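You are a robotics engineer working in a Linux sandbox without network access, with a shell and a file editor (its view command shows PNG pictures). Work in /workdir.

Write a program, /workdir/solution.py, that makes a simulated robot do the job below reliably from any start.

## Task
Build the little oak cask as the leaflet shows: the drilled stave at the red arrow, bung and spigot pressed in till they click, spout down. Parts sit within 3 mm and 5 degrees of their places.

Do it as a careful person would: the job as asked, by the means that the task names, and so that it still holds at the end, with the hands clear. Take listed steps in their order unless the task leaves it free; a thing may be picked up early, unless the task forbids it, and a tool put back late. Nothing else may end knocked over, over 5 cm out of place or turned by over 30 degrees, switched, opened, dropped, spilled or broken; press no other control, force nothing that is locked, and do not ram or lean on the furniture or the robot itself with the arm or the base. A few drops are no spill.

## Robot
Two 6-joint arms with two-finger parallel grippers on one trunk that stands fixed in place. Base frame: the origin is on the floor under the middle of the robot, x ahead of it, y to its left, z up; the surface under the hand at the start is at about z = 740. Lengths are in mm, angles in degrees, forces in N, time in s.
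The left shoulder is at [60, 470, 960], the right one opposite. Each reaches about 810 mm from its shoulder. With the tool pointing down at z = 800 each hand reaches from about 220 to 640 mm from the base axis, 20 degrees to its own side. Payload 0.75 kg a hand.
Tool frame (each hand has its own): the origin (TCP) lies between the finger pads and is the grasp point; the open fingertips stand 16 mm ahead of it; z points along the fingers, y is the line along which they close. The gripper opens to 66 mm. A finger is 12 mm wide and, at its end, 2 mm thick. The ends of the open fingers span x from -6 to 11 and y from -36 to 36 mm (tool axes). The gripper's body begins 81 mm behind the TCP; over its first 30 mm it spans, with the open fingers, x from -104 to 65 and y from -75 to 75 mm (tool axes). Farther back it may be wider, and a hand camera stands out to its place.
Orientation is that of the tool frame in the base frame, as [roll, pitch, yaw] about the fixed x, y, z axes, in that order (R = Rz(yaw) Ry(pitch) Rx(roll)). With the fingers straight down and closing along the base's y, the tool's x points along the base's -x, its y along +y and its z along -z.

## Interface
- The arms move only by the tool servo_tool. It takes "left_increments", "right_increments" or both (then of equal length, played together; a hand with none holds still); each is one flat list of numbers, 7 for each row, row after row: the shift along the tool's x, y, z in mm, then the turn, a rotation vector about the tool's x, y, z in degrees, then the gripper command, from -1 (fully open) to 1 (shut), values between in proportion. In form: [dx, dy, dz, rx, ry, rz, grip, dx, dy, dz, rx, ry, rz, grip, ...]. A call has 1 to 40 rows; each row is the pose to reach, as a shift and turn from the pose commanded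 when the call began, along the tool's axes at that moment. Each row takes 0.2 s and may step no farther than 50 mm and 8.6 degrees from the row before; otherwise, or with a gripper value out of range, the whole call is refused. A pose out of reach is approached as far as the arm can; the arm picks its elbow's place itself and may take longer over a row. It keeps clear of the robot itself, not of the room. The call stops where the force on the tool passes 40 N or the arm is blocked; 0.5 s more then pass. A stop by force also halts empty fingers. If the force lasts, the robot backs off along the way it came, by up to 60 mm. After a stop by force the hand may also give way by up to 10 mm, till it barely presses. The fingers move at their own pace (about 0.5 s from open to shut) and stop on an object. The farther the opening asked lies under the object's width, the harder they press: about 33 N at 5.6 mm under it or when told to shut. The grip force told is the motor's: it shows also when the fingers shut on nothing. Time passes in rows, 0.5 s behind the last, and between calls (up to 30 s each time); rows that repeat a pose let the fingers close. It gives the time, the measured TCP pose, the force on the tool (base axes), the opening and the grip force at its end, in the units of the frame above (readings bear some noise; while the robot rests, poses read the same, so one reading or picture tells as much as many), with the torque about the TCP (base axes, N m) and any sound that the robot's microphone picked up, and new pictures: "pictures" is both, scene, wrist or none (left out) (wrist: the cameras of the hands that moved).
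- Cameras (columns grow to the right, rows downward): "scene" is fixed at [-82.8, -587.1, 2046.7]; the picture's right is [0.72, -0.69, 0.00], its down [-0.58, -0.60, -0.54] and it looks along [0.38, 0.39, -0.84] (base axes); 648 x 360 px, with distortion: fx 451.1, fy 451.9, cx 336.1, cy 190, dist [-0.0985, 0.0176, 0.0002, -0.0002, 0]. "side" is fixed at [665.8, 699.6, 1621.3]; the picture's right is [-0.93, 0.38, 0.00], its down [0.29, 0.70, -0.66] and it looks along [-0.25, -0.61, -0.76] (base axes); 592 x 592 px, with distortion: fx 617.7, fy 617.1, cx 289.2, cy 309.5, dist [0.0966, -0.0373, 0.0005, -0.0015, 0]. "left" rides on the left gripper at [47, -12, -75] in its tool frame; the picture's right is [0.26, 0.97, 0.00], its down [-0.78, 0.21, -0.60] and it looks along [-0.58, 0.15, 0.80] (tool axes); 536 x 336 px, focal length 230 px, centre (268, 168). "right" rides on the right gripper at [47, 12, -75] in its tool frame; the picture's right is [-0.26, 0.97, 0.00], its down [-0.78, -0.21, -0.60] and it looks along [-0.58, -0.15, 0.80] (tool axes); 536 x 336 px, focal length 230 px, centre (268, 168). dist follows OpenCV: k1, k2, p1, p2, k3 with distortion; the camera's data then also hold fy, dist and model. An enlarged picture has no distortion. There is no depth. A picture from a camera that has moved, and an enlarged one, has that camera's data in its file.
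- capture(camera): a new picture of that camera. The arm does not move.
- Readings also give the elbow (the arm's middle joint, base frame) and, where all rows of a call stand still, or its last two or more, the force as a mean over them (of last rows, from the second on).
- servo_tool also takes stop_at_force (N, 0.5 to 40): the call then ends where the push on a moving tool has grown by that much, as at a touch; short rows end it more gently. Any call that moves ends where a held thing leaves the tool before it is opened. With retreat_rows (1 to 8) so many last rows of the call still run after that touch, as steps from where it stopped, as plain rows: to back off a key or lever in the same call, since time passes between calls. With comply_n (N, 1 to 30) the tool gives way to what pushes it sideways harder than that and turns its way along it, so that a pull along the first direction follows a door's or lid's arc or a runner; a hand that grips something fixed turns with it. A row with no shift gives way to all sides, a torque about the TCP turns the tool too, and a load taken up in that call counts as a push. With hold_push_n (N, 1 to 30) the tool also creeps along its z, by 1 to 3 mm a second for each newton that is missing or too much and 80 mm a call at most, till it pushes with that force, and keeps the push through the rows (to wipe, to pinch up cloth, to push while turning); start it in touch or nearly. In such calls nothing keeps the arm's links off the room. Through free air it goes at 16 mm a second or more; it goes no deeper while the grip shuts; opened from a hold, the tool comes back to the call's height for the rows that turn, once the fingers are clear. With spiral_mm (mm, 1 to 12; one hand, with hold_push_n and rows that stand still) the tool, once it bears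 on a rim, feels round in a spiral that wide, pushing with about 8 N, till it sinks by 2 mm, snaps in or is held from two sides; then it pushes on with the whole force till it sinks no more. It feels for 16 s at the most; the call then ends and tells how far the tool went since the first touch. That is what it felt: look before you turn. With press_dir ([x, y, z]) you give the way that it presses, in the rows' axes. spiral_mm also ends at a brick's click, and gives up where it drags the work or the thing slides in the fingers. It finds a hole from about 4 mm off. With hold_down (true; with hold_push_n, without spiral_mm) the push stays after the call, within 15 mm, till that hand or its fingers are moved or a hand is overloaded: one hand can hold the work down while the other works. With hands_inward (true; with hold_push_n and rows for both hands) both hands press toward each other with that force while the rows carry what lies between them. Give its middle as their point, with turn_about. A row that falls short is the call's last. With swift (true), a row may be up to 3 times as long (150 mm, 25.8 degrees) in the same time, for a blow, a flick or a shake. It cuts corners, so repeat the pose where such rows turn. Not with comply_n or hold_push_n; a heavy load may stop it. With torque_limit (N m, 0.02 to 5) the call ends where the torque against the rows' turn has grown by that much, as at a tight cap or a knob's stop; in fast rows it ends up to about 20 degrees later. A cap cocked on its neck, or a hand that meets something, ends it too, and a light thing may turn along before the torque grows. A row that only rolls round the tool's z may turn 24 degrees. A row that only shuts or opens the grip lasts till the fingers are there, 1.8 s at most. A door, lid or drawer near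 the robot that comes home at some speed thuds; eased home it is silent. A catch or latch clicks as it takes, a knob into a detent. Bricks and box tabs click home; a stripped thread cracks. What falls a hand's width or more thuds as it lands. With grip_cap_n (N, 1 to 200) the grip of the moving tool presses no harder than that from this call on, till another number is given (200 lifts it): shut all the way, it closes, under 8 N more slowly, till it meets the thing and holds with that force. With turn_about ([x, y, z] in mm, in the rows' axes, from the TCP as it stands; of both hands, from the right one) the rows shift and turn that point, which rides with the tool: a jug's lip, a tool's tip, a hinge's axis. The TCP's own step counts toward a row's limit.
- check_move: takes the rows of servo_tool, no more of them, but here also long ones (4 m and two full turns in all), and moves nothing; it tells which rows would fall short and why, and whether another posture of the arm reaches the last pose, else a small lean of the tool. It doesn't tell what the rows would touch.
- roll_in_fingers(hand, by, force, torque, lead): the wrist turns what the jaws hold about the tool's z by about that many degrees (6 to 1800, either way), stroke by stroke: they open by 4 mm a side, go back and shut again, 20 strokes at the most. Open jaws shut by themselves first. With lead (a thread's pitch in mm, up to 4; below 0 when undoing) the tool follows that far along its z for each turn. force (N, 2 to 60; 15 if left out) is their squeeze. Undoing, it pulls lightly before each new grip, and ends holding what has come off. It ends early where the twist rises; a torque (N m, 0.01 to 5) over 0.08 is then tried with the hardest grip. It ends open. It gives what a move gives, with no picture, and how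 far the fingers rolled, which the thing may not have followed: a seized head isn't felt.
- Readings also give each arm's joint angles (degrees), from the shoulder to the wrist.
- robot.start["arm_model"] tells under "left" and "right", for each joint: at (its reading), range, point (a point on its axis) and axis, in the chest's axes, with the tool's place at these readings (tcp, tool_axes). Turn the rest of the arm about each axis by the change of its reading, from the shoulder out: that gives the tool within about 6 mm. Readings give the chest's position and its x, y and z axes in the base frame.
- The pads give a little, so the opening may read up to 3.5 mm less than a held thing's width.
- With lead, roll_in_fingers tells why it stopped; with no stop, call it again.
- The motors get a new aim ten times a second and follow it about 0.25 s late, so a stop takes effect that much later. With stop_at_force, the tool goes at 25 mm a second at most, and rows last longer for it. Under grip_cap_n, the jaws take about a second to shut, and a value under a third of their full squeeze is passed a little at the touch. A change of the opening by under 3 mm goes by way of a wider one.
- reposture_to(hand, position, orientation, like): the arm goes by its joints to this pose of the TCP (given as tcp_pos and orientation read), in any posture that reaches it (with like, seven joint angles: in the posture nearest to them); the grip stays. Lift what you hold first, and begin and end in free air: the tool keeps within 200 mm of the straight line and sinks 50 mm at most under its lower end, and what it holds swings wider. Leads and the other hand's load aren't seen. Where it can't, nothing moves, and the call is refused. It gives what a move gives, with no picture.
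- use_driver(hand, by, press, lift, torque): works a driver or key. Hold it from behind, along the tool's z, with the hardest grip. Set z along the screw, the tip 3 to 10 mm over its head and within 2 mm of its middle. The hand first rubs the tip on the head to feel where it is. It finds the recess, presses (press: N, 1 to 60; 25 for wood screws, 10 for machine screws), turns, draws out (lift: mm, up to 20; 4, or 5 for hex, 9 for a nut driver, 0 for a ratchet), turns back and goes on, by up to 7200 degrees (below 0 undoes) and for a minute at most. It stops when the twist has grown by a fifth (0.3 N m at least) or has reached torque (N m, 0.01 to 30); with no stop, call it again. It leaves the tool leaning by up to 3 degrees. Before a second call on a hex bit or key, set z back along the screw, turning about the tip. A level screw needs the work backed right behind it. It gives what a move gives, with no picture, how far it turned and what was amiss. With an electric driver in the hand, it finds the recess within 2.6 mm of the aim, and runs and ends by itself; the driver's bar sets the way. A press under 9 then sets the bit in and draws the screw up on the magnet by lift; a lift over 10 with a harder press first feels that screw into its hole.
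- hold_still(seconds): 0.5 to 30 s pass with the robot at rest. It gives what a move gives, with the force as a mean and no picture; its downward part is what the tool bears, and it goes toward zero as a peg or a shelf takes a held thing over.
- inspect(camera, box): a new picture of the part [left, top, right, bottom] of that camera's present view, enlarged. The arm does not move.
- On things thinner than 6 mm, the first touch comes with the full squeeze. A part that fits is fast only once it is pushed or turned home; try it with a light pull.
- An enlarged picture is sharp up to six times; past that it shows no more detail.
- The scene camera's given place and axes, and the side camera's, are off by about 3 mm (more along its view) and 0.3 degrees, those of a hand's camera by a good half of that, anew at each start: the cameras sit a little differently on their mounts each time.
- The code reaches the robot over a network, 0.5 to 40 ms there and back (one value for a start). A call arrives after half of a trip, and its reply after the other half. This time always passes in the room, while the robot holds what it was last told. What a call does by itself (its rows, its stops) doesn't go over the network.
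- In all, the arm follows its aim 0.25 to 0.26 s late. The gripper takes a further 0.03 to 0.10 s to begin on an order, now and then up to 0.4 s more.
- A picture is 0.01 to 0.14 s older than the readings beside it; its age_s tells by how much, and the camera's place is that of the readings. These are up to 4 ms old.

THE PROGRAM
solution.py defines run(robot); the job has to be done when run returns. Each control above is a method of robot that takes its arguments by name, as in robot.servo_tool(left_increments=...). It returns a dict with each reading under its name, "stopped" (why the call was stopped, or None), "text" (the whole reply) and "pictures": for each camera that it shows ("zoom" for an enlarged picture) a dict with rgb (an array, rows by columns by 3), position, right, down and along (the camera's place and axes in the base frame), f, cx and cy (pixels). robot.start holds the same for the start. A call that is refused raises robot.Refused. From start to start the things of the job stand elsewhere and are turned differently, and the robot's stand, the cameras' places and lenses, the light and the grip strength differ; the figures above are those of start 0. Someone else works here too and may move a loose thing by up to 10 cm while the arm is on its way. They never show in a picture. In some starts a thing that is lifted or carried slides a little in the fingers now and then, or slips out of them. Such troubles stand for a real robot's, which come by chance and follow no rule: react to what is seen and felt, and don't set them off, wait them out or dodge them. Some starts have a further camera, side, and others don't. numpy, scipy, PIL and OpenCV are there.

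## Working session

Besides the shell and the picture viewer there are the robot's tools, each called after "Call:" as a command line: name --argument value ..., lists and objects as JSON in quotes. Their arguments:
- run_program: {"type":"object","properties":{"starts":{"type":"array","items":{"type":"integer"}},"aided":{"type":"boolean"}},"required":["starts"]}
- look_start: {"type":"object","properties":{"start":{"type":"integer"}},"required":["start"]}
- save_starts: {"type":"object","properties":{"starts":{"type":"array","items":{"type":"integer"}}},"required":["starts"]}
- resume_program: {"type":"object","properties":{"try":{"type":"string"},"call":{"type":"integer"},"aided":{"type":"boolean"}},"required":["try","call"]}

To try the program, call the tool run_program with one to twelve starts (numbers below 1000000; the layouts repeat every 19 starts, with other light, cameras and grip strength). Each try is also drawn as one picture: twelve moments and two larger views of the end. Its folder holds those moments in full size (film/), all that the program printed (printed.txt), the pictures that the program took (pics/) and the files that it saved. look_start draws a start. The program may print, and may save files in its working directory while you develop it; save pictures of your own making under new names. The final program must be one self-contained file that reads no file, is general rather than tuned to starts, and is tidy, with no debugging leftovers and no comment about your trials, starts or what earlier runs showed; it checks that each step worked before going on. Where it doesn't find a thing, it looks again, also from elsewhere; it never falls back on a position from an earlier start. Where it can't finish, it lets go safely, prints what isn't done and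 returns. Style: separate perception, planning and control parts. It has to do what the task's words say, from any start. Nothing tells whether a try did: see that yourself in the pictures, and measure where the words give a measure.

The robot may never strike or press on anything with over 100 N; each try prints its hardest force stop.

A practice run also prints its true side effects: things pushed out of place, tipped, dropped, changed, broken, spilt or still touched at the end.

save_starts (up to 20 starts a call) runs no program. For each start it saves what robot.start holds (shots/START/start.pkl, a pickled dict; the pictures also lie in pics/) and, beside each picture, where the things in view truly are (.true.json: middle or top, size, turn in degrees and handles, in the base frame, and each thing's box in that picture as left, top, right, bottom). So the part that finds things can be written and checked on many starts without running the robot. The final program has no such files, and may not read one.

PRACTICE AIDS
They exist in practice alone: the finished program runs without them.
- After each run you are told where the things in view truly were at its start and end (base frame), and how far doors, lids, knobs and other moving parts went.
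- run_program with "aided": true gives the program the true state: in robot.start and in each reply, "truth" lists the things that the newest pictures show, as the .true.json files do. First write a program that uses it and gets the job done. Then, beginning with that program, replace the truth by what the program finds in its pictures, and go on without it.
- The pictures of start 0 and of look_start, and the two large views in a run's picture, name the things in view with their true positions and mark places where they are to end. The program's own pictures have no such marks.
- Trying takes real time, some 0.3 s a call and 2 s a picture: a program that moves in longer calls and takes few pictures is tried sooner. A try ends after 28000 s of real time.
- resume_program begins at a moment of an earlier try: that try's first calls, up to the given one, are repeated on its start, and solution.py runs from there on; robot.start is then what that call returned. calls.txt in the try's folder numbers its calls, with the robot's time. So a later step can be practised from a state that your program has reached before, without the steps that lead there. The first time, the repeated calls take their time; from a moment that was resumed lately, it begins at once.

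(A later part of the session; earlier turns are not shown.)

```bash
cd /workdir; cat dev/cfg.json; wc -l solution.py src/*.py; diff -r src old/src14 && echo same; ls runs | tail -15; df -h /workdir | tail -1; free -m
```

```text
{"limit":9000}
  3444 solution.py
   300 src/a_geom.py
    75 src/b_arm.py
   138 src/c_kit.py
   222 src/d_vision.py
   217 src/e_world.py
   264 src/f_find.py
   183 src/g1_plan.py
   626 src/g2_grips.py
   263 src/h_control.py
   373 src/i_eyes.py
   370 src/j_skills.py
   261 src/k_job.py
  6736 total
same
023_start52
023_start53
024_start25
024_start35
024_start36
024_start39
024_start42
024_start50
024_start51
024_start64
024_start71
024_start72
025_start14
025_start15
025_start7
/dev/vda        252G  8.1G   74G  10% /
               total        used        free      shared  buff/cache   available
Mem:            3987         408        3425          13         428        3578
Swap:              0           0           0
```

Call:
run_program --starts '[38,40,41,43,46,66,48,49,56,90]'

```text
start 38: the program ran to its end; ended at 1946 s after 940 calls; force stops 0; side effects: none; picture: runs/026_start38/film.png
truly, at the start (base frame, mm): tap stave middle [447.0, 170.0, 836.0], turned -90.0 degrees; oak stave middle [474.0, 140.0, 776.0], turned -72.0 degrees; oak stave middle [507.0, 350.0, 758.0], turned -176.0 degrees; oak stave middle [672.0, 308.0, 755.0], turned -89.0 degrees; oak stave middle [552.0, 224.0, 836.0], turned -90.0 degrees; oak stave middle [628.0, 254.0, 763.0], turned 154.0 degrees; oak stave middle [639.0, 70.0, 753.0], turned 31.0 degrees; oak stave middle [397.0, 364.0, 756.0], turned 121.0 degrees; oak stave middle [412.0, 404.0, 764.0], turned -169.0 degrees; oak stave middle [460.0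, 228.0, 774.0], turned 80.0 degrees; iron hoop middle [566.0, -406.0, 760.0], turned 19.0 degrees; steel hoop middle [359.0, -115.0, 758.0], turned 96.0 degrees; brass hoop middle [355.0, -335.0, 758.0], turned -30.0 degrees; charred stick middle [358.0, 223.0, 813.0], turned -90.0 degrees; cask lid middle [600.0, -199.0, 766.0], turned -16.0 degrees; cork bung middle [321.0, 145.0, 764.0], turned -43.0 degrees
truly, at the end (base frame, mm): tap stave middle [464.0, -20.0, 858.0], turned -90.0 degrees; oak stave middle [561.0, 11.0, 858.0], turned 125.0 degrees; oak stave middle [501.0, 31.0, 858.0], turned -162.0 degrees; oak stave middle [501.0, -71.0, 858.0], turned -18.0 degrees; oak stave middle [571.0, -20.0, 858.0], turned 90.0 degrees; oak stave middle [534.0, -71.0, 858.0], turned 18.0 degrees; oak stave middle [475.0, 11.0, 858.0], turned -126.0 degrees; oak stave middle [474.0, -52.0, 858.0], turned -54.0 degrees; oak stave middle [535.0, 30.0, 858.0], turned 162.0 degrees; oak stave middle [561.0, -51.0, 858.0], turned 54.0 degrees; iron hoop middle [518.0, -21.0, 818.0], turned 77.0 degrees; steel hoop middle [518.0, -20.0, 872.0], turned 105.0 degrees; brass hoop middle [517.0, -20.0, 922.0], turned 165.0 degrees; charred stick middle [518.0, -20.0, 835.0], turned -174.0 degrees; cask lid middle [519.0, -20.0, 948.0], turned -15.0 degrees; cork bung middle [519.0, -20.0, 964.0], turned -138.0 degrees
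seated 17 cpu 479

start 40: the program ran to its end; ended at 2004 s after 1017 calls; force stops 0; side effects: none; picture: runs/026_start40/film.png
truly, at the start (base frame, mm): tap stave middle [447.0, 220.0, 836.0], turned -90.0 degrees; oak stave middle [401.0, 135.0, 756.0], turned -176.0 degrees; oak stave middle [614.0, 399.0, 768.0], turned -82.0 degrees; oak stave middle [606.0, 324.0, 756.0], turned -174.0 degrees; oak stave middle [500.0, 279.0, 756.0], turned 11.0 degrees; oak stave middle [667.0, 259.0, 755.0], turned -45.0 degrees; oak stave middle [637.0, 111.0, 757.0], turned -151.0 degrees; oak stave middle [446.0, 529.0, 749.0], turned 6.0 degrees; oak stave middle [447.0, 328.0, 836.0], turned -90.0 degrees; oak stave middle [352.0, 379.0, 758.0], turned 32.0 degrees; iron hoop middle [640.0, -321.0, 758.0], turned -70.0 degrees; steel hoop middle [401.0, -150.0, 758.0], turned -90.0 degrees; brass hoop middle [369.0, -300.0, 758.0], turned -13.0 degrees; charred stick middle [358.0, 273.0, 813.0], turned -90.0 degrees; cask lid middle [551.0, -145.0, 766.0], turned -90.0 degrees; cork bung middle [298.0, 231.0, 754.0], turned 41.0 degrees
truly, at the end (base frame, mm): tap stave middle [464.0, 31.0, 858.0], turned -90.0 degrees; oak stave middle [474.0, -1.0, 858.0], turned -55.0 degrees; oak stave middle [561.0, 62.0, 858.0], turned 126.0 degrees; oak stave middle [535.0, -20.0, 858.0], turned 17.0 degrees; oak stave middle [475.0, 62.0, 858.0], turned -126.0 degrees; oak stave middle [502.0, 81.0, 858.0], turned -162.0 degrees; oak stave middle [535.0, 81.0, 858.0], turned 162.0 degrees; oak stave middle [501.0, -20.0, 858.0], turned -18.0 degrees; oak stave middle [572.0, 31.0, 858.0], turned 89.0 degrees; oak stave middle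 [561.0, -1.0, 858.0], turned 54.0 degrees; iron hoop middle [519.0, 30.0, 818.0], turned -41.0 degrees; steel hoop middle [518.0, 30.0, 872.0], turned -32.0 degrees; brass hoop middle [518.0, 30.0, 922.0], turned 109.0 degrees; charred stick middle [517.0, 30.0, 835.0], turned -32.0 degrees; cask lid middle [519.0, 31.0, 948.0], turned -153.0 degrees; cork bung middle [519.0, 31.0, 964.0], turned 33.0 degrees
seated 17 cpu 556

start 41: the program ran to its end; ended at 1829 s after 920 calls; force stops 0; side effects: none; picture: runs/026_start41/film.png
truly, at the start (base frame, mm): tap stave middle [447.0, 120.0, 836.0], turned -90.0 degrees; oak stave middle [445.0, 20.0, 766.0], turned -88.0 degrees; oak stave middle [600.0, 325.0, 756.0], turned 38.0 degrees; oak stave middle [552.0, 228.0, 836.0], turned -90.0 degrees; oak stave middle [491.0, 257.0, 756.0], turned -172.0 degrees; oak stave middle [500.0, 197.0, 773.0], turned -169.0 degrees; oak stave middle [645.0, 87.0, 789.0], turned 103.0 degrees; oak stave middle [405.0, 393.0, 746.0], turned 117.0 degrees; oak stave middle [403.0, 348.0, 754.0], turned 118.0 degrees; oak stave middle [447.0, 174.0, 836.0], turned -90.0 degrees; iron hoop middle [548.0, -435.0, 760.0], turned 79.0 degrees; steel hoop middle [359.0, -235.0, 758.0], turned 86.0 degrees; brass hoop middle [339.0, -442.0, 756.0], turned -22.0 degrees; charred stick middle [358.0, 173.0, 813.0], turned -90.0 degrees; cask lid middle [554.0, -257.0, 766.0], turned -176.0 degrees; cork bung middle [358.0, 117.0, 771.0], turned -90.0 degrees
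truly, at the end (base frame, mm): tap stave middle [464.0, -70.0, 858.0], turned -90.0 degrees; oak stave middle [535.0, -121.0, 858.0], turned 18.0 degrees; oak stave middle [502.0, -20.0, 858.0], turned -161.0 degrees; oak stave middle [561.0, -39.0, 858.0], turned 126.0 degrees; oak stave middle [475.0, -102.0, 858.0], turned -54.0 degrees; oak stave middle [535.0, -20.0, 858.0], turned 161.0 degrees; oak stave middle [561.0, -101.0, 858.0], turned 55.0 degrees; oak stave middle [475.0, -39.0, 858.0], turned -125.0 degrees; oak stave middle [502.0, -121.0, 858.0], turned -18.0 degrees; oak stave middle [572.0, -70.0, 858.0], turned 91.0 degrees; iron hoop middle [518.0, -71.0, 818.0], turned 4.0 degrees; steel hoop middle [518.0, -70.0, 872.0], turned 159.0 degrees; brass hoop middle [518.0, -70.0, 922.0], turned 158.0 degrees; cask lid middle [519.0, -70.0, 948.0], turned -179.0 degrees; cork bung middle [519.0, -70.0, 964.0], turned -89.0 degrees; brass spigot middle [445.0, -70.0, 844.0], turned -90.0 degrees
seated 17 cpu 473

start 43: the program ran to its end; ended at 2119 s after 1066 calls; force stops 0; side effects: none; picture: runs/026_start43/film.png
truly, at the start (base frame, mm): tap stave middle [447.0, 220.0, 836.0], turned -90.0 degrees; oak stave middle [447.0, 166.0, 836.0], turned -90.0 degrees; oak stave middle [604.0, 406.0, 764.0], turned 88.0 degrees; oak stave middle [683.0, 333.0, 751.0], turned 104.0 degrees; oak stave middle [594.0, 280.0, 771.0], turned 103.0 degrees; oak stave middle [552.0, 220.0, 836.0], turned -90.0 degrees; oak stave middle [643.0, 194.0, 752.0], turned 20.0 degrees; oak stave middle [381.0, 519.0, 754.0], turned 102.0 degrees; oak stave middle [387.0, 428.0, 760.0], turned 6.0 degrees; oak stave middle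 [466.0, 318.0, 774.0], turned 106.0 degrees; iron hoop middle [579.0, -381.0, 758.0], turned 48.0 degrees; steel hoop middle [401.0, -150.0, 758.0], turned -90.0 degrees; brass hoop middle [353.0, -326.0, 758.0], turned -70.0 degrees; charred stick middle [358.0, 273.0, 813.0], turned -90.0 degrees; cask lid middle [565.0, -165.0, 766.0], turned -138.0 degrees; cork bung middle [358.0, 217.0, 771.0], turned -90.0 degrees
truly, at the end (base frame, mm): tap stave middle [464.0, 30.0, 858.0], turned -90.0 degrees; oak stave middle [571.0, 30.0, 858.0], turned 90.0 degrees; oak stave middle [535.0, -21.0, 858.0], turned 17.0 degrees; oak stave middle [475.0, 62.0, 858.0], turned -126.0 degrees; oak stave middle [535.0, 81.0, 858.0], turned 161.0 degrees; oak stave middle [561.0, 61.0, 858.0], turned 126.0 degrees; oak stave middle [475.0, -1.0, 858.0], turned -54.0 degrees; oak stave middle [502.0, 81.0, 858.0], turned -163.0 degrees; oak stave middle [502.0, -20.0, 858.0], turned -19.0 degrees; oak stave middle [561.0, -1.0, 858.0], turned 55.0 degrees; iron hoop middle [517.0, 30.0, 818.0], turned 176.0 degrees; steel hoop middle [518.0, 31.0, 872.0], turned 16.0 degrees; brass hoop middle [517.0, 30.0, 922.0], turned 96.0 degrees; charred stick middle [518.0, 30.0, 835.0], turned -137.0 degrees; cask lid middle [519.0, 30.0, 948.0], turned -162.0 degrees; cork bung middle [519.0, 30.0, 964.0], turned 4.0 degrees
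seated 17 cpu 509

start 46: the program ran to its end; ended at 1873 s after 957 calls; force stops 0; side effects: none; picture: runs/026_start46/film.png
truly, at the start (base frame, mm): tap stave middle [447.0, 220.0, 836.0], turned -90.0 degrees; oak stave middle [449.0, 162.0, 837.0], turned -88.0 degrees; oak stave middle [510.0, 371.0, 756.0], turned -4.0 degrees; oak stave middle [552.0, 328.0, 836.0], turned -90.0 degrees; oak stave middle [749.0, 303.0, 746.0], turned 119.0 degrees; oak stave middle [448.0, 193.0, 785.0], turned 93.0 degrees; oak stave middle [702.0, 165.0, 780.0], turned -90.0 degrees; oak stave middle [506.0, 552.0, 746.0], turned 171.0 degrees; oak stave middle [447.0, 328.0, 836.0], turned -90.0 degrees; oak stave middle [571.0, 284.0, 776.0], turned -99.0 degrees; iron hoop middle [559.0, -394.0, 758.0], turned 119.0 degrees; steel hoop middle [347.0, -144.0, 758.0], turned 82.0 degrees; brass hoop middle [360.0, -310.0, 758.0], turned -136.0 degrees; charred stick middle [358.0, 273.0, 813.0], turned -90.0 degrees; cask lid middle [530.0, -202.0, 766.0], turned -31.0 degrees; cork bung middle [403.0, 221.0, 764.0], turned -177.0 degrees
truly, at the end (base frame, mm): tap stave middle [464.0, 30.0, 858.0], turned -90.0 degrees; oak stave middle [572.0, 30.0, 858.0], turned 90.0 degrees; oak stave middle [502.0, -20.0, 858.0], turned -19.0 degrees; oak stave middle [561.0, -1.0, 858.0], turned 56.0 degrees; oak stave middle [475.0, -1.0, 858.0], turned -54.0 degrees; oak stave middle [535.0, -21.0, 858.0], turned 17.0 degrees; oak stave middle [535.0, 81.0, 858.0], turned 162.0 degrees; oak stave middle [475.0, 62.0, 858.0], turned -126.0 degrees; oak stave middle [562.0, 62.0, 858.0], turned 127.0 degrees; oak stave middle [502.0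, 81.0, 858.0], turned -162.0 degrees; iron hoop middle [519.0, 30.0, 818.0], turned 50.0 degrees; steel hoop middle [518.0, 30.0, 872.0], turned 8.0 degrees; brass hoop middle [518.0, 30.0, 922.0], turned 143.0 degrees; charred stick middle [518.0, 31.0, 835.0], turned -38.0 degrees; cask lid middle [518.0, 31.0, 948.0], turned -89.0 degrees; cork bung middle [518.0, 31.0, 964.0], turned -27.0 degrees
seated 17 cpu 455

start 66: the program ran to its end; ended at 2001 s after 995 calls; force stops 0; side effects: none; picture: runs/026_start66/film.png
truly, at the start (base frame, mm): tap stave middle [397.0, 120.0, 836.0], turned -90.0 degrees; oak stave middle [471.0, 142.0, 773.0], turned 134.0 degrees; oak stave middle [379.0, 369.0, 763.0], turned 132.0 degrees; oak stave middle [558.0, 228.0, 756.0], turned -173.0 degrees; oak stave middle [654.0, 133.0, 772.0], turned -105.0 degrees; oak stave middle [502.0, 120.0, 836.0], turned -90.0 degrees; oak stave middle [652.0, 41.0, 769.0], turned -50.0 degrees; oak stave middle [367.0, 379.0, 746.0], turned -88.0 degrees; oak stave middle [365.0, 276.0, 774.0], turned 108.0 degrees; oak stave middle [397.0, 174.0, 836.0], turned -90.0 degrees; iron hoop middle [548.0, -440.0, 759.0], turned 82.0 degrees; steel hoop middle [323.0, -265.0, 758.0], turned -86.0 degrees; brass hoop middle [340.0, -488.0, 757.0], turned -142.0 degrees; charred stick middle [308.0, 173.0, 813.0], turned -90.0 degrees; cask lid middle [522.0, -253.0, 766.0], turned 138.0 degrees; cork bung middle [308.0, 117.0, 771.0], turned -90.0 degrees
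truly, at the end (base frame, mm): tap stave middle [414.0, -70.0, 858.0], turned -90.0 degrees; oak stave middle [484.0, -19.0, 858.0], turned 162.0 degrees; oak stave middle [452.0, -19.0, 858.0], turned -161.0 degrees; oak stave middle [451.0, -121.0, 858.0], turned -18.0 degrees; oak stave middle [485.0, -121.0, 858.0], turned 18.0 degrees; oak stave middle [521.0, -70.0, 858.0], turned 90.0 degrees; oak stave middle [638.0, 6.0, 749.0], turned -34.0 degrees; oak stave middle [424.0, -39.0, 858.0], turned -126.0 degrees; oak stave middle [511.0, -101.0, 858.0], turned 54.0 degrees; oak stave middle [511.0, -39.0, 858.0], turned 126.0 degrees; iron hoop middle [548.0, -441.0, 759.0], turned 82.0 degrees; steel hoop middle [323.0, -265.0, 758.0], turned -86.0 degrees; brass hoop middle [340.0, -488.0, 757.0], turned -142.0 degrees; charred stick middle [469.0, -70.0, 835.0], turned -39.0 degrees; cask lid middle [522.0, -253.0, 766.0], turned 138.0 degrees; cork bung middle [308.0, 117.0, 771.0], turned -90.0 degrees
seated 10 cpu 552

start 48: the program ran to its end; ended at 2229 s after 1089 calls; force stops 0; side effects: none; picture: runs/026_start48/film.png
truly, at the start (base frame, mm): tap stave middle [397.0, 170.0, 836.0], turned -90.0 degrees; oak stave middle [354.0, 110.0, 756.0], turned -176.0 degrees; oak stave middle [653.0, 273.0, 751.0], turned 27.0 degrees; oak stave middle [389.0, 417.0, 751.0], turned 114.0 degrees; oak stave middle [602.0, 207.0, 769.0], turned -143.0 degrees; oak stave middle [607.0, 194.0, 756.0], turned -71.0 degrees; oak stave middle [489.0, 80.0, 777.0], turned -116.0 degrees; oak stave middle [502.0, 404.0, 756.0], turned -75.0 degrees; oak stave middle [397.0, 278.0, 836.0], turned -90.0 degrees; oak stave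 middle [397.0, 224.0, 836.0], turned -90.0 degrees; iron hoop middle [547.0, -379.0, 760.0], turned 165.0 degrees; steel hoop middle [318.0, -195.0, 758.0], turned 92.0 degrees; brass hoop middle [380.0, -439.0, 757.0], turned 157.0 degrees; charred stick middle [308.0, 223.0, 813.0], turned -90.0 degrees; cask lid middle [501.0, -195.0, 766.0], turned -90.0 degrees; cork bung middle [308.0, 167.0, 771.0], turned -90.0 degrees
truly, at the end (base frame, mm): tap stave middle [414.0, -19.0, 858.0], turned -90.0 degrees; oak stave middle [425.0, -51.0, 858.0], turned -55.0 degrees; oak stave middle [452.0, -70.0, 858.0], turned -18.0 degrees; oak stave middle [452.0, 32.0, 858.0], turned -163.0 degrees; oak stave middle [485.0, 31.0, 858.0], turned 162.0 degrees; oak stave middle [425.0, 12.0, 858.0], turned -127.0 degrees; oak stave middle [512.0, -50.0, 858.0], turned 55.0 degrees; oak stave middle [485.0, -70.0, 858.0], turned 19.0 degrees; oak stave middle [511.0, 12.0, 858.0], turned 126.0 degrees; oak stave middle [522.0, -19.0, 858.0], turned 90.0 degrees; iron hoop middle [468.0, -19.0, 818.0], turned 150.0 degrees; steel hoop middle [468.0, -20.0, 872.0], turned -22.0 degrees; brass hoop middle [468.0, -20.0, 922.0], turned 29.0 degrees; charred stick middle [469.0, -19.0, 835.0], turned -91.0 degrees; cask lid middle [469.0, -20.0, 948.0], turned -92.0 degrees; cork bung middle [469.0, -20.0, 964.0], turned -31.0 degrees
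seated 17 cpu 652

start 49: the program ran to its end; ended at 1973 s after 953 calls; force stops 0; side effects: none; picture: runs/026_start49/film.png
truly, at the start (base frame, mm): tap stave middle [447.0, 220.0, 836.0], turned -90.0 degrees; oak stave middle [381.0, 157.0, 756.0], turned 156.0 degrees; oak stave middle [721.0, 332.0, 755.0], turned -124.0 degrees; oak stave middle [601.0, 314.0, 756.0], turned -2.0 degrees; oak stave middle [558.0, 284.0, 838.0], turned -90.0 degrees; oak stave middle [703.0, 260.0, 748.0], turned 113.0 degrees; oak stave middle [524.0, 211.0, 799.0], turned 155.0 degrees; oak stave middle [426.0, 429.0, 756.0], turned -74.0 degrees; oak stave middle [447.0, 328.0, 836.0], turned -90.0 degrees; oak stave middle [447.0, 274.0, 836.0], turned -90.0 degrees; iron hoop middle [549.0, -385.0, 759.0], turned 149.0 degrees; steel hoop middle [379.0, -139.0, 758.0], turned 96.0 degrees; brass hoop middle [347.0, -376.0, 755.0], turned -40.0 degrees; charred stick middle [358.0, 273.0, 813.0], turned -90.0 degrees; cask lid middle [551.0, -145.0, 766.0], turned -90.0 degrees; cork bung middle [358.0, 217.0, 771.0], turned -90.0 degrees
truly, at the end (base frame, mm): tap stave middle [464.0, 31.0, 858.0], turned -90.0 degrees; oak stave middle [535.0, -20.0, 858.0], turned 18.0 degrees; oak stave middle [475.0, 62.0, 858.0], turned -126.0 degrees; oak stave middle [501.0, 81.0, 858.0], turned -163.0 degrees; oak stave middle [535.0, 81.0, 858.0], turned 161.0 degrees; oak stave middle [475.0, -1.0, 858.0], turned -54.0 degrees; oak stave middle [561.0, -1.0, 858.0], turned 55.0 degrees; oak stave middle [502.0, -20.0, 858.0], turned -18.0 degrees; oak stave middle [572.0, 31.0, 858.0], turned 90.0 degrees; oak stave middle [561.0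, 62.0, 858.0], turned 126.0 degrees; iron hoop middle [518.0, 30.0, 818.0], turned -176.0 degrees; steel hoop middle [518.0, 30.0, 872.0], turned 157.0 degrees; brass hoop middle [517.0, 30.0, 922.0], turned 76.0 degrees; charred stick middle [517.0, 31.0, 835.0], turned -143.0 degrees; cask lid middle [517.0, 30.0, 948.0], turned -149.0 degrees; cork bung middle [517.0, 30.0, 964.0], turned -89.0 degrees
seated 17 cpu 466

start 56: the program ran to its end; ended at 2379 s after 1231 calls; force stops 0; side effects: none; picture: runs/026_start56/film.png
truly, at the start (base frame, mm): tap stave middle [447.0, 170.0, 836.0], turned -90.0 degrees; oak stave middle [447.0, 116.0, 836.0], turned -90.0 degrees; oak stave middle [597.0, 283.0, 766.0], turned 104.0 degrees; oak stave middle [707.0, 282.0, 749.0], turned -54.0 degrees; oak stave middle [500.0, 279.0, 758.0], turned 8.0 degrees; oak stave middle [680.0, 156.0, 795.0], turned 84.0 degrees; oak stave middle [598.0, 104.0, 765.0], turned -81.0 degrees; oak stave middle [463.0, 409.0, 746.0], turned -90.0 degrees; oak stave middle [447.0, 278.0, 836.0], turned -90.0 degrees; oak stave middle [447.0, 224.0, 836.0], turned -90.0 degrees; iron hoop middle [540.0, -413.0, 760.0], turned 91.0 degrees; steel hoop middle [380.0, -208.0, 758.0], turned -3.0 degrees; brass hoop middle [401.0, -350.0, 758.0], turned -90.0 degrees; charred stick middle [358.0, 223.0, 813.0], turned -90.0 degrees; cask lid middle [571.0, -236.0, 766.0], turned -74.0 degrees; cork bung middle [401.0, 153.0, 763.0], turned -121.0 degrees
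truly, at the end (base frame, mm): tap stave middle [465.0, -18.0, 858.0], turned -89.0 degrees; oak stave middle [561.0, -50.0, 858.0], turned 55.0 degrees; oak stave middle [534.0, -69.0, 858.0], turned 19.0 degrees; oak stave middle [475.0, 13.0, 858.0], turned -126.0 degrees; oak stave middle [501.0, -69.0, 858.0], turned -18.0 degrees; oak stave middle [534.0, 32.0, 858.0], turned 160.0 degrees; oak stave middle [501.0, 32.0, 858.0], turned -162.0 degrees; oak stave middle [475.0, -50.0, 858.0], turned -54.0 degrees; oak stave middle [571.0, -19.0, 858.0], turned 91.0 degrees; oak stave middle [561.0, 13.0, 858.0], turned 125.0 degrees; iron hoop middle [518.0, -18.0, 818.0], turned -158.0 degrees; steel hoop middle [517.0, -19.0, 872.0], turned 23.0 degrees; brass hoop middle [517.0, -19.0, 922.0], turned 74.0 degrees; charred stick middle [518.0, -18.0, 835.0], turned -112.0 degrees; cask lid middle [518.0, -19.0, 948.0], turned -73.0 degrees; cork bung middle [518.0, -19.0, 964.0], turned 120.0 degrees
seated 17 cpu 551

start 90: the program ran to its end; ended at 2223 s after 1066 calls; force stops 0; side effects: none; picture: runs/026_start90/film.png
truly, at the start (base frame, mm): tap stave middle [505.0, 180.0, 838.0], turned -90.0 degrees; oak stave middle [475.0, 125.0, 784.0], turned -38.0 degrees; oak stave middle [555.0, 307.0, 756.0], turned -174.0 degrees; oak stave middle [689.0, 404.0, 749.0], turned 41.0 degrees; oak stave middle [673.0, 196.0, 756.0], turned -167.0 degrees; oak stave middle [537.0, 148.0, 756.0], turned -179.0 degrees; oak stave middle [602.0, 116.0, 836.0], turned -90.0 degrees; oak stave middle [440.0, 433.0, 755.0], turned 12.0 degrees; oak stave middle [526.0, 270.0, 773.0], turned 83.0 degrees; oak stave middle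 [497.0, 224.0, 836.0], turned -90.0 degrees; iron hoop middle [641.0, -407.0, 758.0], turned -68.0 degrees; steel hoop middle [391.0, -139.0, 758.0], turned -71.0 degrees; brass hoop middle [424.0, -371.0, 758.0], turned -30.0 degrees; charred stick middle [408.0, 223.0, 813.0], turned -90.0 degrees; cask lid middle [567.0, -182.0, 766.0], turned -103.0 degrees; cork bung middle [374.0, 130.0, 763.0], turned -65.0 degrees
truly, at the end (base frame, mm): tap stave middle [514.0, -20.0, 858.0], turned -89.0 degrees; oak stave middle [611.0, -51.0, 858.0], turned 54.0 degrees; oak stave middle [585.0, -71.0, 858.0], turned 19.0 degrees; oak stave middle [552.0, -71.0, 858.0], turned -18.0 degrees; oak stave middle [525.0, 11.0, 858.0], turned -126.0 degrees; oak stave middle [525.0, -52.0, 858.0], turned -54.0 degrees; oak stave middle [611.0, 12.0, 858.0], turned 127.0 degrees; oak stave middle [551.0, 31.0, 858.0], turned -161.0 degrees; oak stave middle [584.0, 31.0, 858.0], turned 163.0 degrees; oak stave middle [621.0, -20.0, 858.0], turned 92.0 degrees; iron hoop middle [568.0, -20.0, 818.0], turned -69.0 degrees; steel hoop middle [568.0, -20.0, 872.0], turned -55.0 degrees; brass hoop middle [568.0, -20.0, 922.0], turned 46.0 degrees; charred stick middle [568.0, -20.0, 835.0], turned -146.0 degrees; cask lid middle [570.0, -19.0, 948.0], turned -163.0 degrees; cork bung middle [570.0, -19.0, 963.0], turned 19.0 degrees
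seated 17 cpu 560
```

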